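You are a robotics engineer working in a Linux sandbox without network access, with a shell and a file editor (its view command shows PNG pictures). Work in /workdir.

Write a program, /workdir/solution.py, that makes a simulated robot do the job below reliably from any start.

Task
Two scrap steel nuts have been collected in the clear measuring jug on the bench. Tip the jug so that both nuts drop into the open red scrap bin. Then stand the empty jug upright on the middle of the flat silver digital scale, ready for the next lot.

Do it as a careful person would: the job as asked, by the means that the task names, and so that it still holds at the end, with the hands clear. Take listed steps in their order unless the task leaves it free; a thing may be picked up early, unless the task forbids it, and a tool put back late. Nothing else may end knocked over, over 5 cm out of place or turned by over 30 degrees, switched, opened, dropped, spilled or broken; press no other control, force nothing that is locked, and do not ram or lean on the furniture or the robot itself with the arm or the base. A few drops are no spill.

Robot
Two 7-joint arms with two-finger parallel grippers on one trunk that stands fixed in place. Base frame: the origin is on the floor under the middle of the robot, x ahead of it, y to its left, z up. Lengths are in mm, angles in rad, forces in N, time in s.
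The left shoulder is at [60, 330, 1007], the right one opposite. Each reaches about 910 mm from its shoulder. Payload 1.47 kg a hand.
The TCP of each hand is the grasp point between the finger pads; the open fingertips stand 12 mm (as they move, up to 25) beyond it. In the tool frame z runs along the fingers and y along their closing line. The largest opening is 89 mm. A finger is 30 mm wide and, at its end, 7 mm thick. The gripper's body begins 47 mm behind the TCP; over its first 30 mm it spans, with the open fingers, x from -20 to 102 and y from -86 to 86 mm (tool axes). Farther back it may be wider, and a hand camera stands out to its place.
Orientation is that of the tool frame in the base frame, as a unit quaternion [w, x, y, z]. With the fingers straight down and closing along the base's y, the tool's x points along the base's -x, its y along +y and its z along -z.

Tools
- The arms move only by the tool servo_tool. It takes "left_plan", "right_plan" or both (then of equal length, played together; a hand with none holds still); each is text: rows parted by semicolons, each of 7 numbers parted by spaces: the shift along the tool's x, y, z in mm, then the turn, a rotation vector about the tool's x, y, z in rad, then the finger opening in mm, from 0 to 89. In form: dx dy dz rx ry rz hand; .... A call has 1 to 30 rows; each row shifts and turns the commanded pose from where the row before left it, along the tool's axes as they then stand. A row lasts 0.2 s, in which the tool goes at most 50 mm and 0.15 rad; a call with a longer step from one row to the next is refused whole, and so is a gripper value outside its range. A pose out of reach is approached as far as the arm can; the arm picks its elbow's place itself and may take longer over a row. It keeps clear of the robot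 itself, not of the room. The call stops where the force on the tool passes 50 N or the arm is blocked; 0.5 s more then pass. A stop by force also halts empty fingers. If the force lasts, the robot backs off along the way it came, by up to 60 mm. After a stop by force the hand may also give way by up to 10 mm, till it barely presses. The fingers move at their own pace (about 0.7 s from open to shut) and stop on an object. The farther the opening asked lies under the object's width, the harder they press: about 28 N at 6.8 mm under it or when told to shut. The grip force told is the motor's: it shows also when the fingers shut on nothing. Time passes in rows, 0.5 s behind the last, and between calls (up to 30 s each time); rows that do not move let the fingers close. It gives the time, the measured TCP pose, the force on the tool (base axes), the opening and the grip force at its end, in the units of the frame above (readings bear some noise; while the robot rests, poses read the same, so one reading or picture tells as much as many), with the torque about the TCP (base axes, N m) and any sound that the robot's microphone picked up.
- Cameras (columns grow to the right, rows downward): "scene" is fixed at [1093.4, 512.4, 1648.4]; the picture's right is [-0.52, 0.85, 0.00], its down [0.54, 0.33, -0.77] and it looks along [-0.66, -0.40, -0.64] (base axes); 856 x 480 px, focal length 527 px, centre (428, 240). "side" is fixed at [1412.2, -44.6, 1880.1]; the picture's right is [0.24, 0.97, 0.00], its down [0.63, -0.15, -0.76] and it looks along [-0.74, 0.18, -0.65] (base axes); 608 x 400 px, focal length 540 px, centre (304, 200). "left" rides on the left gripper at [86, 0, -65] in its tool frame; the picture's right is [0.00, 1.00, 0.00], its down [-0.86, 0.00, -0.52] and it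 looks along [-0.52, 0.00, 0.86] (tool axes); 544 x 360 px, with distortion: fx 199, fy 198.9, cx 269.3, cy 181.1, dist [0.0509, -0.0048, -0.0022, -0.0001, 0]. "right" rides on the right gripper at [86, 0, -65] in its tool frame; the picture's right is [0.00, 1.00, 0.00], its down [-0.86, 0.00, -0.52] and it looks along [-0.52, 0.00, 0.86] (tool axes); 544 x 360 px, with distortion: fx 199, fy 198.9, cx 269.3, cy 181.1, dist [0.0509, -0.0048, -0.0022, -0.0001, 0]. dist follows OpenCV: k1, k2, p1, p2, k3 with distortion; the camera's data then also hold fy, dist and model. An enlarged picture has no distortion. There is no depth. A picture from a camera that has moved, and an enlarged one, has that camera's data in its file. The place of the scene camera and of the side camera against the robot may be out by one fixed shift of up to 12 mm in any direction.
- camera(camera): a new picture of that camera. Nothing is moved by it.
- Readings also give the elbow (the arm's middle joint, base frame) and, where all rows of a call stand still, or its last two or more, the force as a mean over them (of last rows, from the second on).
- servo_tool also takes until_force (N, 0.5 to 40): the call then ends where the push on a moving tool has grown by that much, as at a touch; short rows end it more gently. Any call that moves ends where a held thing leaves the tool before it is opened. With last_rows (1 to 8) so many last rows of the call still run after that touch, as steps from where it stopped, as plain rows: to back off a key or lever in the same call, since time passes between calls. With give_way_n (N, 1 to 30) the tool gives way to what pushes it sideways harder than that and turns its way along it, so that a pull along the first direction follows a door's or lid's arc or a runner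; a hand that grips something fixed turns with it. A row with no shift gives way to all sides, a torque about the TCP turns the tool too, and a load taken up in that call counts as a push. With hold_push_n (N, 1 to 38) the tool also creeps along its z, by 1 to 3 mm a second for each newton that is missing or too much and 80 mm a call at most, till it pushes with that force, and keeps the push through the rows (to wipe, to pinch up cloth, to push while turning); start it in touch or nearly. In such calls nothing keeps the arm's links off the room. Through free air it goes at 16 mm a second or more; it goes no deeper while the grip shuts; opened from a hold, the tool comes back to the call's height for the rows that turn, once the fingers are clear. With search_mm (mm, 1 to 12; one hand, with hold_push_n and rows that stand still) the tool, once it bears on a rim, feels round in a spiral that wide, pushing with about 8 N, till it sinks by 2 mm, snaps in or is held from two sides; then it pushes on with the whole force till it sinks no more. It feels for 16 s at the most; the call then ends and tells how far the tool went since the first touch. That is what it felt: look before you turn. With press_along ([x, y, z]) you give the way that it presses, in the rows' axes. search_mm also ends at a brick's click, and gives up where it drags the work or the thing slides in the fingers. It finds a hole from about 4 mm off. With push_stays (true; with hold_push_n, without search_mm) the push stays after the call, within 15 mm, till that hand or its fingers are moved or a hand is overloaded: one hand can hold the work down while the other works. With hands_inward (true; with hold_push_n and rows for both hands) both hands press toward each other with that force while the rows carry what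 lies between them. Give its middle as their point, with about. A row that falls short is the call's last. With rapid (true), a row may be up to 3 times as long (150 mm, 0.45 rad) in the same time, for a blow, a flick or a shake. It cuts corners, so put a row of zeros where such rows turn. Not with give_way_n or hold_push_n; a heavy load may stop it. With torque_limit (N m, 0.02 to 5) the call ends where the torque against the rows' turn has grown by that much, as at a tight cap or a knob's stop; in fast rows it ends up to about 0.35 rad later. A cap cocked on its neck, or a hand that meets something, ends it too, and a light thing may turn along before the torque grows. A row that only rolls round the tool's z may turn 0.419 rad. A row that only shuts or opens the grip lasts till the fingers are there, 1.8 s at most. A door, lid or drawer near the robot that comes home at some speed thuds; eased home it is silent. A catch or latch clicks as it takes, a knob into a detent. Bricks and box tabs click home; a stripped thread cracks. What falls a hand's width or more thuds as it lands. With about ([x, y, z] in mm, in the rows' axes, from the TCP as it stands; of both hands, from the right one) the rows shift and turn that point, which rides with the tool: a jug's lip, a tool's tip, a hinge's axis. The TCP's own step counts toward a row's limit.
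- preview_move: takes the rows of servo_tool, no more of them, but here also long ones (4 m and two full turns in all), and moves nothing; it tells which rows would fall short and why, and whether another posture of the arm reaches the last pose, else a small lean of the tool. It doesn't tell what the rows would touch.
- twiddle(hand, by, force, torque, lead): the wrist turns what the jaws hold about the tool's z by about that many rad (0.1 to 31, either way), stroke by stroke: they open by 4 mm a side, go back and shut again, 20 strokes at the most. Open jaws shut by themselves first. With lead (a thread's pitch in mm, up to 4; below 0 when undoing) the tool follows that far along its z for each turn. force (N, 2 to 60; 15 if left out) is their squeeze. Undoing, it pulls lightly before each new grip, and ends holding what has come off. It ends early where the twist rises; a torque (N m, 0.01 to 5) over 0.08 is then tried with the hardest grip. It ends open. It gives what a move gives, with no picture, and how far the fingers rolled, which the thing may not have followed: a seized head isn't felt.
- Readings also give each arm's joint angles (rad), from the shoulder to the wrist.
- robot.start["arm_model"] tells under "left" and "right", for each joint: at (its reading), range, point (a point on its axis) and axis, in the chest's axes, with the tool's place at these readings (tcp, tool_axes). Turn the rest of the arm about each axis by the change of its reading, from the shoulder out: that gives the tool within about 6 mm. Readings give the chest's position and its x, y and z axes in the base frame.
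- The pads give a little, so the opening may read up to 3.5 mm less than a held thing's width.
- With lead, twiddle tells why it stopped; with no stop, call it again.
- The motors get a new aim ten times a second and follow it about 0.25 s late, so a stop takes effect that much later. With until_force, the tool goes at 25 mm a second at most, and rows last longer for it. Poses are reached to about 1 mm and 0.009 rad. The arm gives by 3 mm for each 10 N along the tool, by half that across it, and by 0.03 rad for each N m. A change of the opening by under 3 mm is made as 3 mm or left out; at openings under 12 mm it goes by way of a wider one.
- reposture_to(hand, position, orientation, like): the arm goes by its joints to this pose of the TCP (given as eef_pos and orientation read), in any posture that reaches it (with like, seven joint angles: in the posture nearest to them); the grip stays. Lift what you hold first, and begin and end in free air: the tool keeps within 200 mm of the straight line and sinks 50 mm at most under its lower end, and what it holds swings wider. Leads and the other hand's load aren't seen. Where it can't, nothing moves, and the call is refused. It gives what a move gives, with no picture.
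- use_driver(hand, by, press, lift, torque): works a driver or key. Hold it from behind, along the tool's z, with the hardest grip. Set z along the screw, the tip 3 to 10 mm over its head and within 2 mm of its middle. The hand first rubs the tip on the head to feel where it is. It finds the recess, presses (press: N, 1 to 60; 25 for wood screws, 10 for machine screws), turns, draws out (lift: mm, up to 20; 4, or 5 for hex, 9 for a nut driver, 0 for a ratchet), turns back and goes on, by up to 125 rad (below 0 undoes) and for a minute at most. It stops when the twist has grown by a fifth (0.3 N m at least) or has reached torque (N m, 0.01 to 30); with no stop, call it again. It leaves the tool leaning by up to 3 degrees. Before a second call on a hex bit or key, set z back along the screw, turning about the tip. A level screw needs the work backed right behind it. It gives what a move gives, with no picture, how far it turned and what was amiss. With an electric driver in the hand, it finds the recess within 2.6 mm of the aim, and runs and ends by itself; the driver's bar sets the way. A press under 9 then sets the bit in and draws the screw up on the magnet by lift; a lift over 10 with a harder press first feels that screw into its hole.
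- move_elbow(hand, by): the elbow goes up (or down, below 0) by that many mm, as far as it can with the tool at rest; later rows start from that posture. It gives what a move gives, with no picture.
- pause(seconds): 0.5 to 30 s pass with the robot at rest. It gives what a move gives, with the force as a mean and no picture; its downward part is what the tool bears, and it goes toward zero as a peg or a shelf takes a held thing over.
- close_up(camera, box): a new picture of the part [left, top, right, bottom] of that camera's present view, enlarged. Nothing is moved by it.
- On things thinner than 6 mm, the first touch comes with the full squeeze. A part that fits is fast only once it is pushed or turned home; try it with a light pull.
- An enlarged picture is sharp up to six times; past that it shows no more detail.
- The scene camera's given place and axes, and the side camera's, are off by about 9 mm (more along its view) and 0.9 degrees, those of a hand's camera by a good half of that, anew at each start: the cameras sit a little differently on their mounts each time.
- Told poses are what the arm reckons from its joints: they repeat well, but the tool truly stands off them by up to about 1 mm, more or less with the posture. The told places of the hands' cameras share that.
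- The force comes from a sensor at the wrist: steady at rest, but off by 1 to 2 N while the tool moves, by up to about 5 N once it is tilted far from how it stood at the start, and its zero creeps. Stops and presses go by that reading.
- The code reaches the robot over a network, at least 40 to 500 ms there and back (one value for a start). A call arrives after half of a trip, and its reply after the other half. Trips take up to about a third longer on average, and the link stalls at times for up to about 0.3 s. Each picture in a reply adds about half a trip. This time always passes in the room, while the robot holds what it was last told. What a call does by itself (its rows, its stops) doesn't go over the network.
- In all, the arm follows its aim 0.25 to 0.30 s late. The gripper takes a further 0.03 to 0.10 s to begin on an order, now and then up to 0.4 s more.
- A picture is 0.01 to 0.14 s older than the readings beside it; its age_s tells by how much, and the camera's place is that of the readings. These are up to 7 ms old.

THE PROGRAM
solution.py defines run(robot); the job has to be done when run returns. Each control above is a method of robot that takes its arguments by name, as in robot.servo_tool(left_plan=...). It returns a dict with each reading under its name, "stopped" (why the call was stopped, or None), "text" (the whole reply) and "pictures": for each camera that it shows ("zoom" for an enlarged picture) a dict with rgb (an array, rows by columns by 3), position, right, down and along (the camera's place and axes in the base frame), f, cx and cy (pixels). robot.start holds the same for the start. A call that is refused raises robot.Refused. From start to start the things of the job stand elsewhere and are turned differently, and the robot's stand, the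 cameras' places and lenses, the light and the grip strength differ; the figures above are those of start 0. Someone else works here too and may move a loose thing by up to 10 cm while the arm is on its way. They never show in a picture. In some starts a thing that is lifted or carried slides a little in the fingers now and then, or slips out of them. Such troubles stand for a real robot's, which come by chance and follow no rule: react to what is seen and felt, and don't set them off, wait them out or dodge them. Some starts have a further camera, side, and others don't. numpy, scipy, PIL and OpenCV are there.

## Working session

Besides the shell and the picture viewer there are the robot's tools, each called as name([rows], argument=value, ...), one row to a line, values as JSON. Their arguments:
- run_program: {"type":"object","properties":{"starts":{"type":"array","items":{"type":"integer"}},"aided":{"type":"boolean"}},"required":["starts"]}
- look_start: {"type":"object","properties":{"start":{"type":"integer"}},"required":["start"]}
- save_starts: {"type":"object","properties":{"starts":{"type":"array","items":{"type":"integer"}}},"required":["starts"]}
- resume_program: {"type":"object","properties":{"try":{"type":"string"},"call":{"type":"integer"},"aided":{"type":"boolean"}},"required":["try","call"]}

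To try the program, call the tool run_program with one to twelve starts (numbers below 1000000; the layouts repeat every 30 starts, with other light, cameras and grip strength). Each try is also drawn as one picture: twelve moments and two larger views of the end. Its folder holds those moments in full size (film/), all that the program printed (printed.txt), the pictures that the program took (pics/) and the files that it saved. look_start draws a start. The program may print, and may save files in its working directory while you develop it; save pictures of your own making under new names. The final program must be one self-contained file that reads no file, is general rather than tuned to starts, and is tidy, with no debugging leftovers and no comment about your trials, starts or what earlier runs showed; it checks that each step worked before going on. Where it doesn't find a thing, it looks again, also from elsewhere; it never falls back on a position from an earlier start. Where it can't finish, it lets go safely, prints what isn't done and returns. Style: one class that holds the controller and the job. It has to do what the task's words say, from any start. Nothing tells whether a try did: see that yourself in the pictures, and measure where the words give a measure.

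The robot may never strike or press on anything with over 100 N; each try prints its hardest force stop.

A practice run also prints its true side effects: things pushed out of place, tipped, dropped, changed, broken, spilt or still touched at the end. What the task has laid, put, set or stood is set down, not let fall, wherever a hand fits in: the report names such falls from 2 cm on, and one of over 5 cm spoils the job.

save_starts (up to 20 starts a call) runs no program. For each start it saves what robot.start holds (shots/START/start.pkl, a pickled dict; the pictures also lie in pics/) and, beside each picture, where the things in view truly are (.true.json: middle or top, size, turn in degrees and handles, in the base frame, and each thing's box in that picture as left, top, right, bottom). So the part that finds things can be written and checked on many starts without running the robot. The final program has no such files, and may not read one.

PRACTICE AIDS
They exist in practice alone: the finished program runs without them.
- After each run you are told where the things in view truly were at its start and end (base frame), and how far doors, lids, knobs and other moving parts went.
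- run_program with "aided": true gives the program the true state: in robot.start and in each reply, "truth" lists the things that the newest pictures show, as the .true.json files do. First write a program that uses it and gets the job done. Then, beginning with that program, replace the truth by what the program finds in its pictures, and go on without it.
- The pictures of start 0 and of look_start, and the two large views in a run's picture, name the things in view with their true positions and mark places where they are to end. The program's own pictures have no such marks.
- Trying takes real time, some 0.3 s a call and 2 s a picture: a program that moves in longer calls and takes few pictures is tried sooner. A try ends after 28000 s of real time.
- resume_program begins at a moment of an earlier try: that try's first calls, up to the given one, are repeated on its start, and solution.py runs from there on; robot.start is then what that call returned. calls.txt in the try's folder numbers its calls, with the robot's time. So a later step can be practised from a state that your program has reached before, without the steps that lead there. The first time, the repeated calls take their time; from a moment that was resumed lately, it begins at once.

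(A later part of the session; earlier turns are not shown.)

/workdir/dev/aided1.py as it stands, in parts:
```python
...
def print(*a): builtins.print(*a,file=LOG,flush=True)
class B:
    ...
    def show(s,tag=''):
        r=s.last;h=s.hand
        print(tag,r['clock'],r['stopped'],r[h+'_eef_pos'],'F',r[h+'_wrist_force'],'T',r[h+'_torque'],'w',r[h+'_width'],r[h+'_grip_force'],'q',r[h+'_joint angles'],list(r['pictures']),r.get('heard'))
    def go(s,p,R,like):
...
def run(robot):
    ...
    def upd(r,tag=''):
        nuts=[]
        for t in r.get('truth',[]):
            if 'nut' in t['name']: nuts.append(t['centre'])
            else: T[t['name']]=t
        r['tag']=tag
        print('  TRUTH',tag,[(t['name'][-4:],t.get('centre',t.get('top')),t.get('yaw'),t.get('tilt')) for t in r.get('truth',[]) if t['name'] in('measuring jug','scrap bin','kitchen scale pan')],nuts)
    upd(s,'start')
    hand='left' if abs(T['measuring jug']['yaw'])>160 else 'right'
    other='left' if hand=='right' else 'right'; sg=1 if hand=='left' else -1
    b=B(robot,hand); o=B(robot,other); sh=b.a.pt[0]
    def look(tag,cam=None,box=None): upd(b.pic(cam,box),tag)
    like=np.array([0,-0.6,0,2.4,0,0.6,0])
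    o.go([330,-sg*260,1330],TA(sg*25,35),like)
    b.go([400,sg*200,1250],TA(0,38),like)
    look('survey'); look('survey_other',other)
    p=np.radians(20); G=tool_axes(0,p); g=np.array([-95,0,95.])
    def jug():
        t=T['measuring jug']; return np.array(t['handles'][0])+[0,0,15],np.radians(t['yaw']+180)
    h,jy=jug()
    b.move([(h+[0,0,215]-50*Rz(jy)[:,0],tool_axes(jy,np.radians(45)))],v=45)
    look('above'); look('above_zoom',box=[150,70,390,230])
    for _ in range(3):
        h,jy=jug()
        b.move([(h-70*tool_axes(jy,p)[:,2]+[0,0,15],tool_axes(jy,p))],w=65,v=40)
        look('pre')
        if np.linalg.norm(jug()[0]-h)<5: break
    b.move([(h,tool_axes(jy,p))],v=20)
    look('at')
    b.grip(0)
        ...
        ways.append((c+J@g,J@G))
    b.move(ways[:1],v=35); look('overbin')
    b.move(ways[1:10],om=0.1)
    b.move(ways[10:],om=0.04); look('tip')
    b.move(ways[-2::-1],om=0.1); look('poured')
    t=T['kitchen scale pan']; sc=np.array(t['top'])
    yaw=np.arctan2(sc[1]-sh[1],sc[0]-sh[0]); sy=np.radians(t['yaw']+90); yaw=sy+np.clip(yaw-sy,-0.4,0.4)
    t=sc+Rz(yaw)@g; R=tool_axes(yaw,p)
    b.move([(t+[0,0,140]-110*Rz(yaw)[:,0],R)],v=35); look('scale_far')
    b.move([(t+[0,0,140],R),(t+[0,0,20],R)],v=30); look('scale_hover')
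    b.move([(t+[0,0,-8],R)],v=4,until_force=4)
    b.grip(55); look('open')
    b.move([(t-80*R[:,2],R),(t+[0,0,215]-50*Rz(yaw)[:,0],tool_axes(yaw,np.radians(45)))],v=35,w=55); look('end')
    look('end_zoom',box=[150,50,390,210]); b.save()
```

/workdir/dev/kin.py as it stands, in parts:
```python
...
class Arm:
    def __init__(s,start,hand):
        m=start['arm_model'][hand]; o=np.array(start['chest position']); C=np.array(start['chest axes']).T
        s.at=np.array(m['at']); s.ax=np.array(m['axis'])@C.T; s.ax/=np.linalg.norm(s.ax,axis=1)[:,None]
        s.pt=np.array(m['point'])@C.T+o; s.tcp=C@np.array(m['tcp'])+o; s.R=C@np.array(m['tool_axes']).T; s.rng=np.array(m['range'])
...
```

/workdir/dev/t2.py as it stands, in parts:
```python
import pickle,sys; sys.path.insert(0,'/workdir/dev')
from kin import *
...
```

```bash
cd /workdir; cat > dev/trouble.py <<'E'
import pickle,sys,glob,re,numpy as np
sys.path.insert(0,'/workdir/dev')
from kin import *
for run in sys.argv[1:]:
    L=pickle.load(open(run+'/saved.pkl','rb')); hand=list(L[0]['pictures'])[0]; out=[]; prev={}
    for r in L:
        T={t['name']:t for t in r.get('truth',[])}
        for n in ('scrap bin','kitchen scale pan','measuring jug'):
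            if n in T:
                c=np.array(T[n].get('centre',T[n].get('top')))
                if n in prev and np.linalg.norm(c-prev[n])>4 and (n!='measuring jug' or r['tag'] in('survey','survey_other','above','above_zoom','pre','at')): out.append(f"MOVED {n} at {r['tag']} by {c-prev[n]} yaw {T[n]['yaw']}")
                prev[n]=c
        if 'measuring jug' in T and r['tag'] in('at','lift1','lift2','overbin','poured','scale_far','scale_hover'):
            t=T['measuring jug']; P=r['pictures'][hand]; d=np.array(t['centre'])-P['position']
            out.append(f"{r['tag'][-5:]}:{np.hypot(*d[:2]):.0f},{d[2]:.0f},t{t['tilt']}")
    log=open(run+'/log.txt').read()
    print(run[-7:],re.search(r'grip.*? w (\S+ \S+)',log).group(1),' '.join(out),re.findall(r'\] (thud.*)',log)); 
    for l in log.split('\n'):
        if l.startswith(('move','grip')) and (' None [' not in l[:20] and 'as was asked' not in l): print('     ',l[:l.find(' [')][:200],l[l.rfind(']')+1:].strip())
E
python3 dev/trouble.py runs/006* runs/007*
```

```text
_start1 21.6 27.3 at:110,-127,t0 lift1:111,-126,t0 lift2:113,-125,t0 erbin:112,-125,t0 oured:112,-126,t0 e_far:112,-125,t0 hover:112,-128,t3 ['thud']
start13 21.6 27.9 at:111,-127,t0 lift1:112,-127,t0 lift2:112,-126,t0 erbin:112,-127,t0 oured:112,-126,t0 e_far:112,-127,t0 hover:111,-128,t0 ['thud, thud']
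start16 21.6 27.8 at:112,-127,t0 lift1:112,-126,t0 lift2:112,-126,t0 erbin:112,-127,t0 oured:112,-128,t0 e_far:113,-127,t0 hover:112,-128,t0 ['thud, thud']
start17 21.5 27.7 at:112,-126,t0 lift1:112,-126,t0 lift2:114,-125,t1 erbin:112,-126,t0 oured:112,-127,t0 e_far:114,-125,t0 hover:113,-126,t0 ['thud']
_start3 21.6 27.9 at:111,-126,t0 lift1:110,-126,t0 lift2:111,-125,t0 erbin:110,-130,t3 oured:110,-129,t3 e_far:110,-131,t4 hover:111,-131,t3 ['thud, thud']
_start5 21.6 27.5 at:111,-126,t0 lift1:111,-126,t0 lift2:112,-124,t0 erbin:112,-125,t0 oured:112,-129,t2 e_far:111,-129,t2 hover:111,-129,t2 ['thud']
_start7 21.6 28.1 at:111,-127,t0 lift1:112,-127,t0 lift2:112,-126,t0 erbin:112,-131,t3 oured:112,-126,t1 e_far:111,-126,t0 hover:112,-126,t1 ['thud, thud']
_start9 21.6 25.4 at:111,-127,t0 lift1:110,-128,t0 lift2:112,-126,t0 erbin:107,-140,t10 oured:107,-141,t10 e_far:108,-140,t10 hover:110,-138,t8 ['thud, thud']
start42 21.6 27.8 at:111,-127,t0 lift1:112,-127,t0 lift2:112,-127,t0 erbin:111,-130,t3 oured:110,-131,t3 e_far:111,-131,t3 hover:112,-130,t3 ['thud, thud']
start44 21.6 23.9 at:112,-127,t0 lift1:111,-127,t0 lift2:112,-125,t1 erbin:112,-127,t0 oured:112,-125,t1 e_far:113,-124,t1 hover:113,-125,t1 ['thud']
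start48 21.6 28.1 at:111,-126,t0 lift1:113,-125,t1 lift2:111,-126,t0 erbin:111,-127,t0 oured:112,-126,t0 e_far:112,-126,t0 hover:112,-126,t0 ['thud, thud']
start50 21.7 28.3 at:111,-127,t0 lift1:110,-128,t1 lift2:110,-127,t0 erbin:110,-132,t4 oured:106,-143,t10 e_far:104,-146,t11 hover:109,-141,t8 ['thud, thud']
start51 21.6 27.6 at:111,-126,t0 lift1:110,-126,t1 lift2:112,-124,t1 erbin:112,-125,t0 oured:112,-125,t0 e_far:113,-124,t0 hover:111,-125,t0 ['thud, thud']
start52 21.6 28.0 at:110,-127,t0 lift1:111,-126,t0 lift2:112,-126,t0 erbin:110,-127,t0 oured:110,-130,t3 e_far:111,-132,t4 hover:109,-138,t8 ['thud, thud']
start54 21.6 27.8 at:112,-127,t0 lift1:111,-128,t1 lift2:112,-126,t0 erbin:112,-132,t3 oured:109,-142,t11 e_far:109,-144,t12 hover:112,-139,t9 ['thud, thud']
start55 21.6 27.3 at:111,-128,t0 lift1:111,-127,t1 lift2:112,-127,t0 erbin:112,-127,t0 oured:112,-127,t0 e_far:110,-128,t1 hover:112,-127,t0 ['thud, thud']
start56 21.5 28.0 at:111,-127,t0 lift1:111,-128,t1 lift2:112,-127,t0 erbin:112,-127,t0 oured:112,-127,t0 e_far:111,-128,t1 hover:111,-133,t4 []
start58 21.7 27.6 at:111,-127,t0 lift1:110,-128,t1 lift2:111,-126,t0 erbin:111,-126,t0 oured:111,-127,t0 e_far:111,-126,t0 hover:111,-127,t0 ['thud, thud']
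start59 21.7 24.0 at:110,-126,t0 lift1:110,-126,t0 lift2:112,-124,t0 erbin:112,-126,t0 oured:110,-126,t0 e_far:111,-125,t0 hover:111,-126,t0 ['thud, thud']
start66 21.7 28.7 at:111,-126,t0 lift1:112,-126,t0 lift2:112,-126,t0 erbin:112,-125,t0 oured:111,-126,t0 e_far:112,-126,t0 hover:112,-125,t0 ['thud, thud']
```

```bash
cd /workdir; cat > dev/data.py <<'E'
import pickle,glob,numpy as np,cv2
def load(pat='runs/00[67]_*'):
    for run in sorted(glob.glob('/workdir/'+pat)):
        try: L=pickle.load(open(run+'/saved.pkl','rb'))
        except FileNotFoundError: continue
        T={}; D={}
        for r in L:
            nuts=[]
            for t in r.get('truth',[]):
                if 'nut' in t['name']: nuts.append(t['centre'])
                else: T[t['name']]=t
            D[r['tag']]=(list(r['pictures'].values())[0],dict(T,nuts=nuts))
        yield run.split('start')[-1],D
def jugtrue(T):
    t=T['measuring jug']; y=np.radians(t['yaw']+180); c=np.array(t['centre'])
    return np.array([c[0]+15*np.cos(y),c[1]+15*np.sin(y),(y+np.pi)%(2*np.pi)-np.pi])
def project(P,X):
    d=X-P['position']; z=d@P['along']; x=d@P['right']/z; y=d@P['down']/z
    if 'dist' in P:
        k1,k2,p1,p2,k3=P['dist']; r=x*x+y*y; k=1+r*(k1+r*(k2+r*k3))
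        x,y=x*k+2*p1*x*y+p2*(r+2*x*x),y*k+p1*(r+2*y*y)+2*p2*x*y
    return np.stack([P['cx']+P['f']*x,P['cy']+P.get('fy',P['f'])*y],-1)
def ortho(P,c,yaw,z,half,res):
    a=np.arange(-half,half,res); u,v=np.meshgrid(a,a)
    X=np.stack([c[0]+np.cos(yaw)*u-np.sin(yaw)*v,c[1]+np.sin(yaw)*u+np.cos(yaw)*v,0*u+z],-1)
    uv=project(P,X).astype(np.float32)
    return cv2.remap(P['rgb'],uv[...,0],uv[...,1],cv2.INTER_CUBIC)
E
cat > dev/g1.py <<'E'
import sys; sys.path.insert(0,'/workdir/dev')
from data import *
from scipy.optimize import least_squares
ims=[];prof=[];errs=[]
for s,D in load():
    P,T=D['above_zoom']; j=jugtrue(T)
    c=j[:2].copy()
    for it,w in enumerate((14,6,3)):
        o=ortho(P,c,j[2],994,120,0.5); g=o.astype(np.float32).mean(2)
        rid=cv2.GaussianBlur(g,(0,0),1.2)-cv2.GaussianBlur(g,(0,0),4)
        ang=np.radians(np.arange(0,360,5)); rr=np.arange(40,85,0.25)
        pol=cv2.remap(rid,(240+2*np.outer(np.cos(ang),rr)).astype(np.float32),(240+2*np.outer(np.sin(ang),rr)).astype(np.float32),1)
        m=np.abs(rr-59)<w; r=rr[m][pol[:,m].argmax(1)]; k=slice(11,62)
        f=least_squares(lambda p:p[0]*np.cos(ang[k])+p[1]*np.sin(ang[k])+p[2]-r[k],[0,0,59],loss='cauchy').x
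        c+=np.array([[np.cos(j[2]),-np.sin(j[2])],[np.sin(j[2]),np.cos(j[2])]])@f[:2]
    errs.append([*(c-j[:2]),f[2]]); ims.append(ortho(P,c,j[2],994,120,0.5).astype(np.float32)); prof.append(pol)
print(np.round(errs,1).T, np.mean(errs,0))
pol=np.median(prof,0); print(rr[pol.argmax(1)])
m=np.mean(ims,0); m=np.clip((m-50)*2.5,0,255)
sc=[];bn=[]
for s,D in load():
    P,T=D['survey_other']; t=T['kitchen scale pan']; sc.append(ortho(P,t['top'],np.radians(t['yaw']+90),868,160,2/3))
o=np.mean(sc,0)
out=np.hstack([m,o,sc[3]]).astype(np.uint8)[:,:,::-1].copy()
cv2.imwrite('dev/v.png',out)
E
python3 dev/g1.py; grep -h '^go' runs/00[67]*/log.txt | sed 's/.* q //' | cut -c1-60 | sed -n '1~2p' | head -20
```

```text
[[ 6.8  1.6 -3.2 -5.  -1.1 -0.1 -0.3 -2.7 -0.2 -2.9  5.2  1.8 -6.2 -6.5
   0.1 -0.3  4.4  0.2 -0.7  0.4]
 [-3.3  1.3 -2.9  1.8 -1.  -7.8  0.3 -3.2  3.3  3.8  7.  -3.   3.8  1.2
  -0.7  4.1  1.7 -0.9  4.4  2.1]
 [60.9 60.5 57.7 58.8 59.3 59.5 57.8 59.  58.7 58.  59.  57.3 59.  58.2
  60.5 58.6 61.7 60.1 57.9 58.5]] [-0.43835455  0.59655777 59.03437762]
[70.   68.75 67.   64.25 61.5  60.   59.25 58.75 58.75 58.75 58.75 58.75
 59.   58.75 58.75 59.   59.   58.75 58.5  58.25 58.5  58.5  58.5  58.25
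 58.25 58.5  58.5  58.25 44.75 52.5  58.5  58.25 58.5  58.5  76.5  51.75
 48.   50.   58.75 58.5  58.75 65.25 58.5  54.5  48.5  58.25 58.75 58.25
 58.5  58.5  58.25 58.5  58.25 58.75 58.75 58.25 58.5  58.5  58.5  58.5
 58.75 58.5  58.25 58.75 58.75 58.5  59.25 59.75 61.5  63.75 66.5  68.75]
[-0.668, -0.583, 0.108, 1.642, -2.32, -1.456, 2.32] [] None
[-0.632, -0.585, 0.096, 1.648, -2.334, -1.436, 2.334] [] Non
[-0.635, -0.585, 0.096, 1.646, -2.334, -1.438, 2.33] [] None
[-0.646, -0.586, 0.101, 1.642, -2.334, -1.442, 2.335] [] Non
[-0.63, -0.583, 0.098, 1.641, -2.34, -1.435, 2.34] [] None
[-0.642, -0.583, 0.099, 1.644, -2.33, -1.443, 2.33] [] None
[-0.67, -0.583, 0.108, 1.644, -2.316, -1.452, 2.321] [] None
[-0.674, -0.586, 0.11, 1.648, -2.313, -1.454, 2.316] [] None
[-0.618, -0.579, 0.094, 1.641, -2.346, -1.433, 2.342] [] Non
[-0.634, -0.585, 0.098, 1.642, -2.339, -1.438, 2.334] [] Non
[-0.632, -0.585, 0.096, 1.648, -2.335, -1.436, 2.335] [] Non
[-0.637, -0.586, 0.098, 1.648, -2.334, -1.438, 2.33] [] None
[-0.639, -0.586, 0.096, 1.648, -2.33, -1.438, 2.332] [] None
[-0.634, -0.581, 0.096, 1.641, -2.334, -1.442, 2.337] [] Non
[-0.675, -0.585, 0.108, 1.644, -2.313, -1.456, 2.32] [] None
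[-0.623, -0.581, 0.094, 1.639, -2.346, -1.436, 2.34] [] None
[-0.632, -0.585, 0.098, 1.644, -2.339, -1.436, 2.339] [] Non
[-0.618, -0.579, 0.094, 1.639, -2.346, -1.435, 2.346] [] Non
[-0.623, -0.579, 0.096, 1.637, -2.346, -1.438, 2.344] [] Non
[-0.635, -0.586, 0.096, 1.646, -2.332, -1.438, 2.335] [] Non
```

View /workdir/dev/v.png

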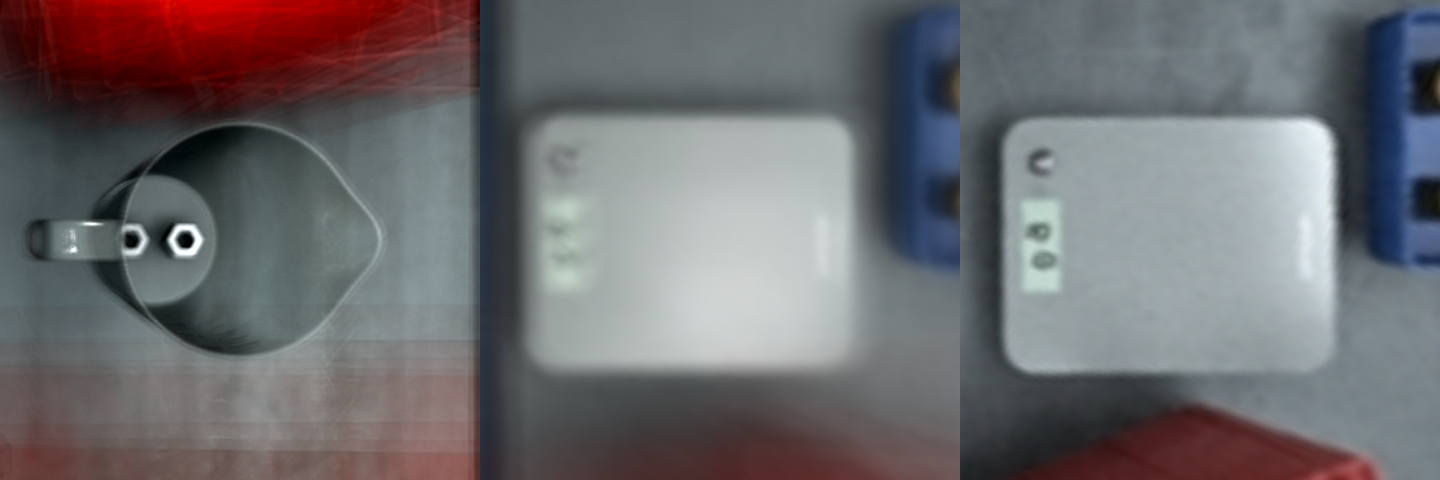

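```bash
cd /workdir; cat > dev/g2.py <<'E'
import sys; sys.path.insert(0,'/workdir/dev')
from data import *
rows=[]
for i,(s,D) in enumerate(load()):
    if s not in ('3','9','50','66','44'): continue
    row=[]
    for tag in ('survey','overbin'):
        P,T=D[tag]; im=cv2.GaussianBlur(P['rgb'].astype(np.float32),(0,0),0.8)
        red=(im[...,0]-im[...,1:].max(2))/(im[...,0]+20)
        row+=[P['rgb'][:,:,::-1],cv2.applyColorMap(np.clip(red*320,0,255).astype(np.uint8),cv2.COLORMAP_TURBO)]
    rows.append(np.hstack(row))
cv2.imwrite('dev/v.png',cv2.resize(np.vstack(rows),None,fx=.8,fy=.8,interpolation=cv2.INTER_AREA))
E
python3 dev/g2.py
```

```text
(no output)
```

View /workdir/dev/v.png

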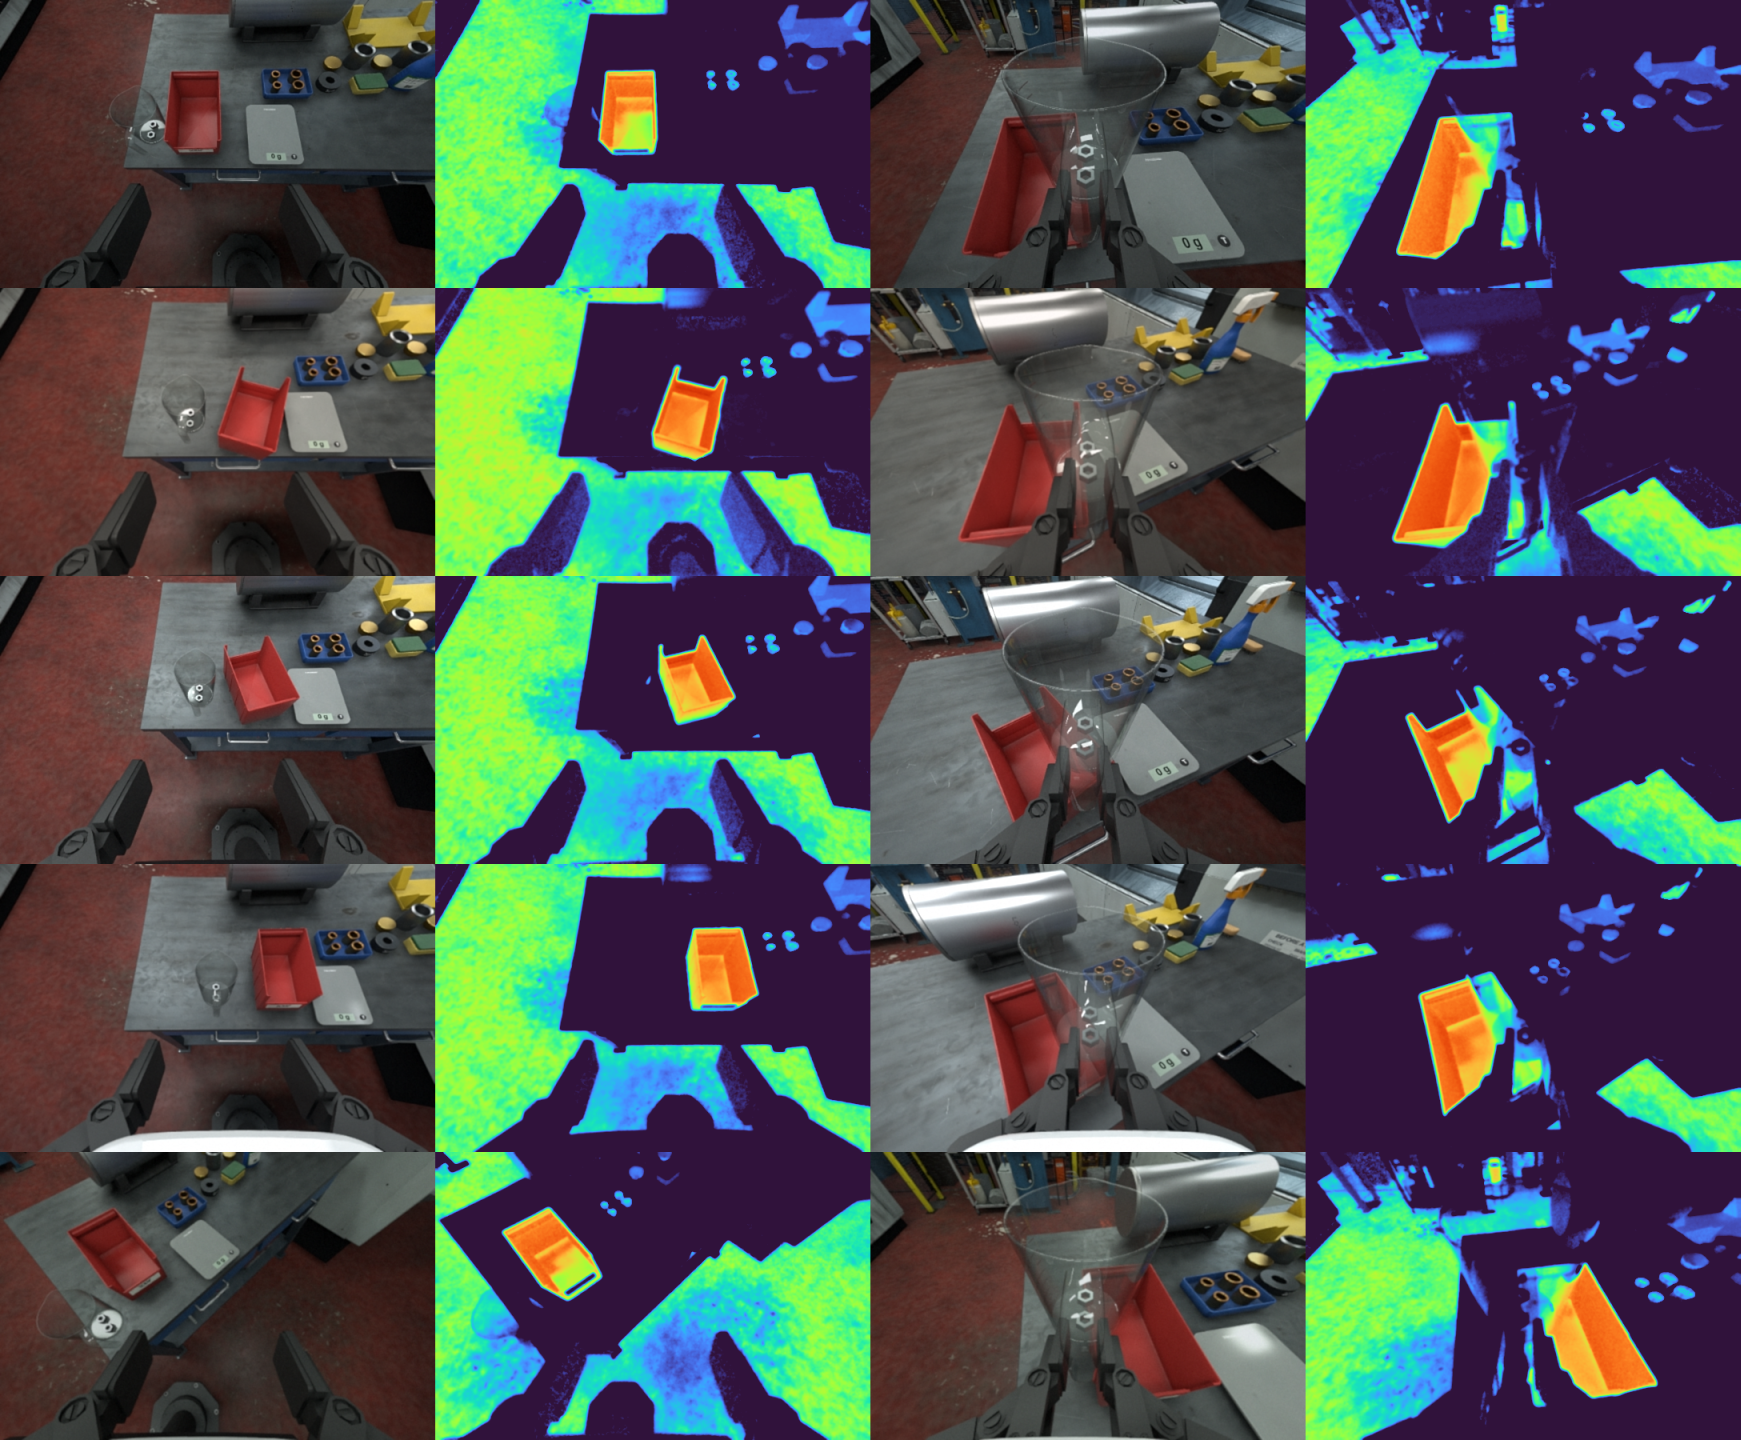

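```bash
cd /workdir; cat > dev/vis.py <<'E'
import itertools

import cv2
import numpy as np
from scipy.spatial.transform import Rotation

BENCH_Z = 850.0
PAN_Z = BENCH_Z + 18.0
BIN_TOP = BENCH_Z + 125.0
BIN_HALF = np.array([117.0, 73.0])
JUG_HEIGHT, RIM_RADIUS, FOOT_RADIUS = 144.0, 58.8, 50.0
UP = np.array([0.0, 0.0, 1.0])


def turn(axis, angle):
    """Rotation matrix (or matrices) about a unit axis."""
    return Rotation.from_rotvec(np.multiply.outer(angle, axis)).as_matrix()


def wrap(angle):
    return (angle + np.pi) % (2 * np.pi) - np.pi


def ring(radius, z, angles):
    return np.column_stack([radius * np.cos(angles), radius * np.sin(angles), np.full(len(angles), z)])


def trace(*lines, spacing):
    """Evenly spaced points along polylines, with their unit tangents."""
    points, tangents = [], []
    for line in lines:
        line = np.asarray(line, float)
        length = np.r_[0, np.cumsum(np.linalg.norm(np.diff(line, axis=0), axis=1))]
        count = max(1, round(length[-1] / spacing))
        at = (np.arange(count) + 0.5) * length[-1] / count
        before, after = (np.column_stack([np.interp(at + d, length, c) for c in line.T]) for d in (-0.5, 0.5))
        points.append((before + after) / 2)
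        tangents.append(after - before)
    return np.vstack(points), np.vstack(tangents)


ROUND = np.linspace(-np.pi, np.pi, 145)
RIM = ring(RIM_RADIUS + 11.3 * np.exp(-(ROUND / 0.297) ** 2), JUG_HEIGHT, ROUND)
HANDLE = [[(-60, y, 126), (-84, y, 126), (-92, y, 122), (-95, y, 112), (-95, y, 35)] for y in (-10.5, 10.5)]
JUG = [("line", 1.0, trace(RIM, spacing=4)), ("edge", 0.25, trace(*HANDLE, spacing=7)),
       ("edge", 0.25, trace(ring(47, 4, ROUND), spacing=9))]

SCALE_OUTLINE = np.array([(-128, -70, 0), (-113, -85, 0), (77, -85, 0), (92, -70, 0), (92, 70, 0),
                          (77, 85, 0), (-113, 85, 0), (-128, 70, 0), (-128, -70, 0)])
DISPLAY = [(-119, -31, 0), (-93, -31, 0), (-93, 31, 0), (-119, 31, 0), (-119, -31, 0)]
SCALE = [("bright", 1.0, trace(SCALE_OUTLINE, spacing=8)), ("green", 0.3, trace(DISPLAY, spacing=5))]

BIN_OUTLINE = np.array([(-117, -73, 0), (117, -73, 0), (117, 73, 0), (-117, 73, 0), (-117, -73, 0)])
BIN = [("red", 1.0, trace(
    [(112, -73, 125), (-117, -73, 125), (-117, 73, 125), (112, 73, 125)],
    [(115, -70, 62), (115, 70, 62)], BIN_OUTLINE * [0.96, 0.94, 1],
    *[[(x * 0.96, y * 0.94, 0), (x, y, 125)] for x, y, _ in BIN_OUTLINE[:4]], spacing=10))]


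class View:
    """A hand camera's picture with its geometry; finds known shapes in it."""

    def __init__(self, picture, shift=0.0):
        self.origin = picture["position"] + shift
        self.axes = np.column_stack([picture["right"], picture["down"], picture["along"]])
        self.focal = np.array([picture["f"], picture.get("fy", picture["f"])])
        self.centre = np.array([picture["cx"], picture["cy"]])
        self.dist = picture.get("dist", np.zeros(5))
        self.rgb = picture["rgb"].astype(np.float32)
        r, g, b = cv2.split(cv2.GaussianBlur(self.rgb, (0, 0), 0.7))
        self.grey = np.log((r + g + b) / 3 + 20)
        self.red = np.clip((r - np.maximum(g, b)) / (r + 20), 0, None)
        self.green = (2 * g - r - b) / (g + 20)

    def project(self, points):
        """Pixels and depths of points in the base frame."""
        local = (points - self.origin) @ self.axes
        depth = np.maximum(local[..., 2], 1.0)
        x, y = (np.clip(local[..., i] / depth, -2, 2) for i in (0, 1))
        k1, k2, p1, p2, k3 = self.dist
        r2 = x * x + y * y
        radial = 1 + r2 * (k1 + r2 * (k2 + r2 * k3))
        bent = np.stack([x * radial + 2 * p1 * x * y + p2 * (r2 + 2 * x * x),
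                         y * radial + 2 * p2 * x * y + p1 * (r2 + 2 * y * y)], axis=-1)
        return self.centre + self.focal * bent, depth

    @staticmethod
    def sample(image, pixels):
        return cv2.remap(image, pixels.astype(np.float32), None, cv2.INTER_LINEAR, borderMode=cv2.BORDER_REPLICATE)

    def shows(self, pixels):
        return np.all((pixels > 2) & (pixels < np.array(self.grey.shape[::-1]) - 3), axis=-1)

    def evidence(self, shape, rotations, origins, reach=0.0):
        """How well the picture bears out the shape's curves at each pose; reach (mm) is the slack allowed."""
        total = 0.0
        for kind, weight, (points, tangents) in shape:
            world = points @ rotations.transpose(0, 2, 1) + origins[:, None]
            pixels, depth = self.project(world)
            along = self.project(world + tangents @ rotations.transpose(0, 2, 1))[0] - pixels
            across = along[..., ::-1] * [1, -1] / (np.linalg.norm(along, axis=-1, keepdims=True) + 1e-9)
            width = 2.5 if kind == "line" else max(reach, 1.0)
            across *= np.maximum(width * self.focal[0] / depth, 2.0 if kind == "line" else 1.2)[..., None]
            image = {"red": self.red, "green": self.green}.get(kind, self.grey)
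            inner, outer = self.sample(image, pixels + across), self.sample(image, pixels - across)
            if kind == "line":
                middle = self.sample(image, pixels)
                value = np.maximum(middle - np.maximum(inner, outer), 0.5 * (np.minimum(inner, outer) - middle))
            else:
                value = inner - outer if kind in ("bright", "green") else np.abs(inner - outer)
            value = np.maximum(value, 0)
            half = {"line": 0.05, "edge": 0.05, "bright": 0.12, "green": 0.04, "red": 0.2}[kind]
            total = total + weight * np.mean(value / (value + half) * self.shows(pixels), axis=1)
        return total

    def fit(self, shape, place, guess, steps, rounds=4, span=2):
        """Shrinking grid search; place() turns rows of parameters into poses."""
        grid = np.array(list(itertools.product(*[range(-span, span + 1) if s else [0] for s in steps]))) * steps
        for level in range(rounds):
            tried = guess + grid / 2 ** level
            scores = self.evidence(shape, *place(tried), reach=steps[0] / 2 ** level)
            guess = tried[np.argmax(scores)]
        return guess, scores.max()

    def seeds(self, image, z, outline, filled, yaws, area, count):
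        """Likely (x, y, yaw) of a level outline, by matching templates in a top view at height z."""
        cell = 4.0 if filled else 1.5
        half = int((np.abs(outline[:, :2]).max() * (1.2 if filled else 1) + 10) / cell) + 2
        xs, ys = (np.arange(low - half * cell, high + half * cell, cell) for low, high in area)
        ground = np.stack(np.broadcast_arrays(xs[None], ys[:, None], z), axis=-1)
        top = self.sample(image, self.project(ground)[0])
        if not filled:
            top = np.clip(top - cv2.medianBlur(top, 5), -0.05, 0.05)
        matches = []
        for yaw in yaws:
            corners = [np.int32(16 * ((outline @ turn(UP, yaw).T)[:, :2] / cell + half))]
            stamp = np.zeros((2 * half + 1, 2 * half + 1), np.uint8)
            if filled:
                cv2.fillPoly(stamp, corners, 255, shift=4)
            else:
                cv2.polylines(stamp, corners, True, 255, 1, cv2.LINE_AA, shift=4)
            stamp = stamp.astype(np.float32) / 255
            stamp = cv2.GaussianBlur(stamp, (0, 0), 0.7) - cv2.GaussianBlur(stamp, (0, 0), 4 if filled else 2)
            matches.append(cv2.matchTemplate(top, stamp, cv2.TM_CCORR))
        best, which = np.max(matches, axis=0), np.argmax(matches, axis=0)
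        found = []
        for _ in range(count):
            row, column = np.unravel_index(np.argmax(best), best.shape)
            found.append((xs[column + half], ys[row + half], yaws[which[row, column]]))
            cv2.circle(best, (int(column), int(row)), int(20 / cell), -1e9, -1)
        return found

    def find_jug(self, z, area):
        fits = []
        for x, y, _ in self.seeds(self.grey, z + JUG_HEIGHT, ring(RIM_RADIUS, 0, ROUND), False, [0], area, 6):
            tried = np.array([(x, y, z, yaw) for yaw in ROUND])
            guess = tried[np.argmax(self.evidence(JUG, *upright(tried)))]
            fits.append(self.fit(JUG, upright, guess, np.array([1.5, 1.5, 4, 0.05]), rounds=3))
        return max(fits, key=lambda fit: fit[1])

    def find_scale(self, area):
        yaws = np.arange(0, np.pi, np.pi / 24)
        fits = []
        for x, y, yaw in self.seeds(self.grey, PAN_Z, SCALE_OUTLINE + [18, 0, 0], True, yaws, area, 4):
            for way in (yaw, yaw + np.pi):
                guess = np.array([x + 18 * np.cos(way), y + 18 * np.sin(way), PAN_Z, way])
                fits.append(self.fit(SCALE, upright, guess, np.array([4, 4, 0, 0.04])))
        return max(fits, key=lambda fit: fit[1])

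    def find_bin(self, area):
        yaws = np.arange(0, np.pi, np.pi / 12)
        fits = []
        for x, y, yaw in self.seeds(self.red, BIN_TOP - 40, BIN_OUTLINE, True, yaws, area, 3):
            for way in (yaw, yaw + np.pi):
                guess = np.array([x, y, BENCH_Z, way])
                fits.append(self.fit(BIN, upright, guess, np.array([14, 14, 0, 0.14]), rounds=5))
        return max(fits, key=lambda fit: fit[1])


def upright(places):
    """Poses of things that stand at rows of (x, y, z, yaw)."""
    return turn(UP, places[:, 3]), places[:, :3]
E
cat > dev/e1.py <<'E'
import sys,time; sys.path.insert(0,'/workdir/dev')
from data import load,jugtrue
from vis import *
np.set_printoptions(precision=1,suppress=True,linewidth=220)
AREA=((350,950),(-650,650))
what=sys.argv[1]; tags=sys.argv[2:]
for tag in tags:
    res=[];t0=time.time();names=[]
    for s,D in load():
        P,T=D[tag]; v=View(P)
        if what=='jug':
            tr=jugtrue(T); z=868 if 'end' in tag else 850
            p,sc=v.find_jug(z,AREA if 'survey' in tag else ((tr[0]-130,tr[0]+130),(tr[1]-130,tr[1]+130)))
        if what=='bin':
            t=T['scrap bin']; tr=np.r_[t['centre'][:2],np.radians(t['yaw']-90)]; p,sc=v.find_bin(AREA if 'survey' in tag else ((tr[0]-130,tr[0]+130),(tr[1]-130,tr[1]+130))); z=850
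        if what=='scale':
            t=T['kitchen scale pan']; tr=np.r_[t['top'][:2],np.radians(t['yaw']+90)]; p,sc=v.find_scale(AREA if 'survey' in tag else ((tr[0]-130,tr[0]+130),(tr[1]-130,tr[1]+130))); z=868
        res.append([p[0]-tr[0],p[1]-tr[1],p[2]-z,np.degrees(wrap(p[3]-tr[2])),sc*100]); names.append(s)
    print(tag,'%.2fs'%((time.time()-t0)/len(res)),' '.join('%4s'%n for n in names) if tag==tags[0] else '')
    for n,r in zip(('dx','dy','dz','yaw','sc'),np.array(res).T):
        if r.any(): print('  %-10s'%n,' '.join('%4.0f'%x for x in r))
E
python3 dev/e1.py jug survey above above_zoom pre end_zoom; python3 dev/e1.py bin survey survey_other overbin; python3 dev/e1.py scale survey survey_other poured scale_far
```

```text
survey 0.37s    1   13   16   17    3    5    7    9   42   44   48   50   51   52   54   55   56   58   59   66
  dx           96    8 -345   69    2    2    4   85    4   -1  113   79   -2   60   74    5   75   -1  119    5
  dy         -405   13 -182 -358    5  -13    2 -377    4    5 -352 -318   12 -521 -374    4 -368    4 -512    1
  dz           -2   -8   -2   -2   -7   -8   -5  -11   -4   -1   -1    6   -7    0    0   -3    0   -1    0   -2
  yaw         132    1  -34  131    1   -1    1  129    1   -1   89  123    1 -152  131   -2  177    1  134    1
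  sc           58   56   40   60   71   64   58   53   55   52   46   49   67   47   62   56   54   58   53   65
above 0.32s 
  dx            6   -4   -3   -9   -1   -2   -2   -8   -5   -5    2    0   -7   -9   -4   -3    1   -5   -1   -1
  dy           -5    2   -2    2   -1   -7    0   -2    5    5    8   -2    4    2   -0    5    1   -0    5    2
  dz            4   11   -1    6    3    5    1    8    7    2    5    2    3    5   11    4   11   11    0    1
  yaw          -1    0    0    1  131    0   -1   -0    1    1    1    1  107    1   -0    0    1    1    0    0
  sc           54   61   61   54   71   68   61   69   61   66   66   57   62   68   62   69   54   61   68   69
above_zoom 0.32s 
  dx            2   -2   -1   -5   -2   -1    2   -4    0   -1    5    5   -7   -6   -4    0    2   -2    1    1
  dy           -3    2   -3    2   -1   -7    0   -3    4    4    7   -3    4    1   -1    4    4   -1    5    3
  dz           10    8   -4    0    2    2   -4    2    0   -3    2   -7    1   -2    8   -1    3    7   -4   -1
  yaw           0   -0    0   -1   -1    0   -1    1    1    1    1    1   -1   -1   -0   -1  -13    1    0   -1
  sc           80   86   89   89  106   90   85   98   85   87   93   80   99   91   93   90   44   82   89   97
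pre 0.33s 
  dx           23    1   -6  -10    0    3    1   -0    3   -5    4    2   -7   -8   12    2   23    3   -1    0
  dy           -9    3   -1    3   -1   -8   -1   -4    4    5    6   -2    4    2   -7    4   -6    3    5    3
  dz            0    2    0    0    0    1   -2    0    0    0    2   -1    0    0    0    0    0    0    0    0
  yaw          -7   63  128    1   -1    0   -1    1   -1  123  -13    2    0   67   -5    1   -3   14    1    0
  sc           50   57   66   71   84   87   75   80   81   66   71   69   78   65   51   89   58   57   82   87
end_zoom 0.33s 
  dx            4   -1   -1  -17   -2   -4    3   -6   67    4    6    2   -5   -4   -2   68    5   -2    4    3
  dy           -4    3   -2   16   -0   -7   -0   -0  -32    2    5   -4    6    3    1  -27   -0    0    4    2
  dz            7    7   -5    3    1    3   -6    3    1   -6    2   -5    2   -2    7   -1    4    5   -5   -3
  yaw        -150   -0 -163  -60 -152 -155 -173 -169  167 -171    0   -0 -164 -166 -153 -134    1 -163 -151    0
  sc           59   71   62   40   61   60   60   62   49   57   70   68   63   58   58   53   53   59   63   67
survey 0.14s    1   13   16   17    3    5    7    9   42   44   48   50   51   52   54   55   56   58   59   66
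  dx            4   -0   -4   -8   -4   -1   -2   -4   -0   -2    8    2   -8   -6    1    1    6   -1    3    3
  dy           -4    2   -1    4   -2  -11   -2   -1    4    7   13    3    4   -1   -3    6   -9   -1    8   -2
  yaw           1    1    0   -0   -0    2   -0    1    1    2    2    1    1    0    3    1    2   -0    1    0
  sc           36   36   42   46   44   37   44   38   40   39   41   38   44   43   34   42   31   37   41   42
survey_other 0.14s 
  dx           10    8   -1   -2    2   -9   -8   -9   -6   -3   14    8   -1   17    7    5    1   -3   20   -1
  dy            4   15    4    6   -1    1   -3    9    0   -2   -3    6    8    8    3    1   -0   -3    1    4
  yaw           1   -2   -1   -1    6   -0    0   -2   -0   -1   -2    1   -0   -1    1    0   -0   -1   -1    1
  sc           41   38   38   44   26   37   42   42   41   43   41   39   46   37   39   40   43   40   38   42
overbin 0.13s 
  dx           15   12   -1   -5   -4   -8    3   -2    2    1   10    2   -8   -5   12    2   17   -6    6    1
  dy            4    7   -4    3   -0   -4   -1    2    4    4    8   -6    5   -0    7    5   11    1    5    1
  yaw           1   -1    1   -0   -1   -2   -0    2   -0    0    2    0   -0   -0   -1    1   -2    2    0    0
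  sc           21   21   27   29   25   22   27   23   23   23   22   24   31   28   21   24   21   21   23   28
survey 0.12s    1   13   16   17    3    5    7    9   42   44   48   50   51   52   54   55   56   58   59   66
  dx            6    2   -3   -6   -3   -4   -0   -6    1   -2   13    6   -7   -6   -0   -0    0    2    4    4
  dy           -9    0    4    2   -2  -13    4   -1    3   12   12   12    6    2   -4    9  -14   -3    8    1
  yaw          -1    0    0   -1   -0    0   -0   -0   -1    0    1    1    0    0    2    0   -1    1    1    0
  sc           94   98   97   84   98   97   96   94   89   89   99   80   98   99   93  101   74   92   97   95
survey_other 0.12s 
  dx            7    6   -0   -2    4   -6   -5   -8   -4   -7   14    6   -3   12    2    6   -1   -3   12   -1
  dy            2   12    6    4    5    3   -2    4   -0   -2   -6    5    4    1    4   -2    2   -2   -2    0
  yaw           0   -1    0   -0    1    1    0    0    0   -0   -0   -0    1    0    0    1    0    0   -0   -4
  sc           92   94   92   94   96   93   98   97   99   97   95   93   84   89   91   94   97  100   93   91
poured 0.11s 
  dx            2   -0    2   -5   -4   -9    4   -4    3    2   11    7   -4   -4   -2    2   -6   -2    6  -27
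  dy           -6    1    0    6   -2   -9    4    0    3    6    1   -4    6    4    2    6   -4   -4    6  -20
  yaw          -0    0   -1    1   -0    0   -1   -0    1    0    0    0    0   -0    0    1   -0    1    1  178
  sc           69   77   63   83   84   80   69   74   83   88   66   71   86   88   83   86   60   73   51   45
scale_far 0.11s 
  dx            4   -1   -2   -6   -4   -7    3   -4    1   -0   10    4   -4   -5   -2    2   -2   -3    4    4
  dy           -5    2   -2    4    0   -6    0    0    3    5    4   -4    7    4    2    5   -1   -2    4    2
  yaw          -1    0   -1   -0   -1    1   -0   -0   -0    0    1   -0    1   -1    1   -0   -1    1    0   -1
  sc           57   63   61   65   69   63   63   64   67   66   64   62   69   64   62   70   54   61   66   61
```

```bash
cd /workdir; cat > dev/g3.py <<'E'
import sys; sys.path.insert(0,'/workdir/dev')
from data import *
A=dict(load())
ims=[]
for s,tag in [('1','survey'),('48','survey'),('52','survey'),('56','above_zoom'),('1','pre'),('56','pre'),('17','end_zoom'),('42','end_zoom'),('1','end_zoom')]:
    im=A[s][tag][0]['rgb'][:358,:,::-1]
    if tag=='survey': im=cv2.resize(im[60:239,130:402],(544,358),interpolation=cv2.INTER_CUBIC)
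    ims.append(im)
cv2.imwrite('dev/v.png',np.vstack([np.hstack(ims[i:i+3]) for i in (0,3,6)]))
E
python3 dev/g3.py
```

```text
(no output)
```

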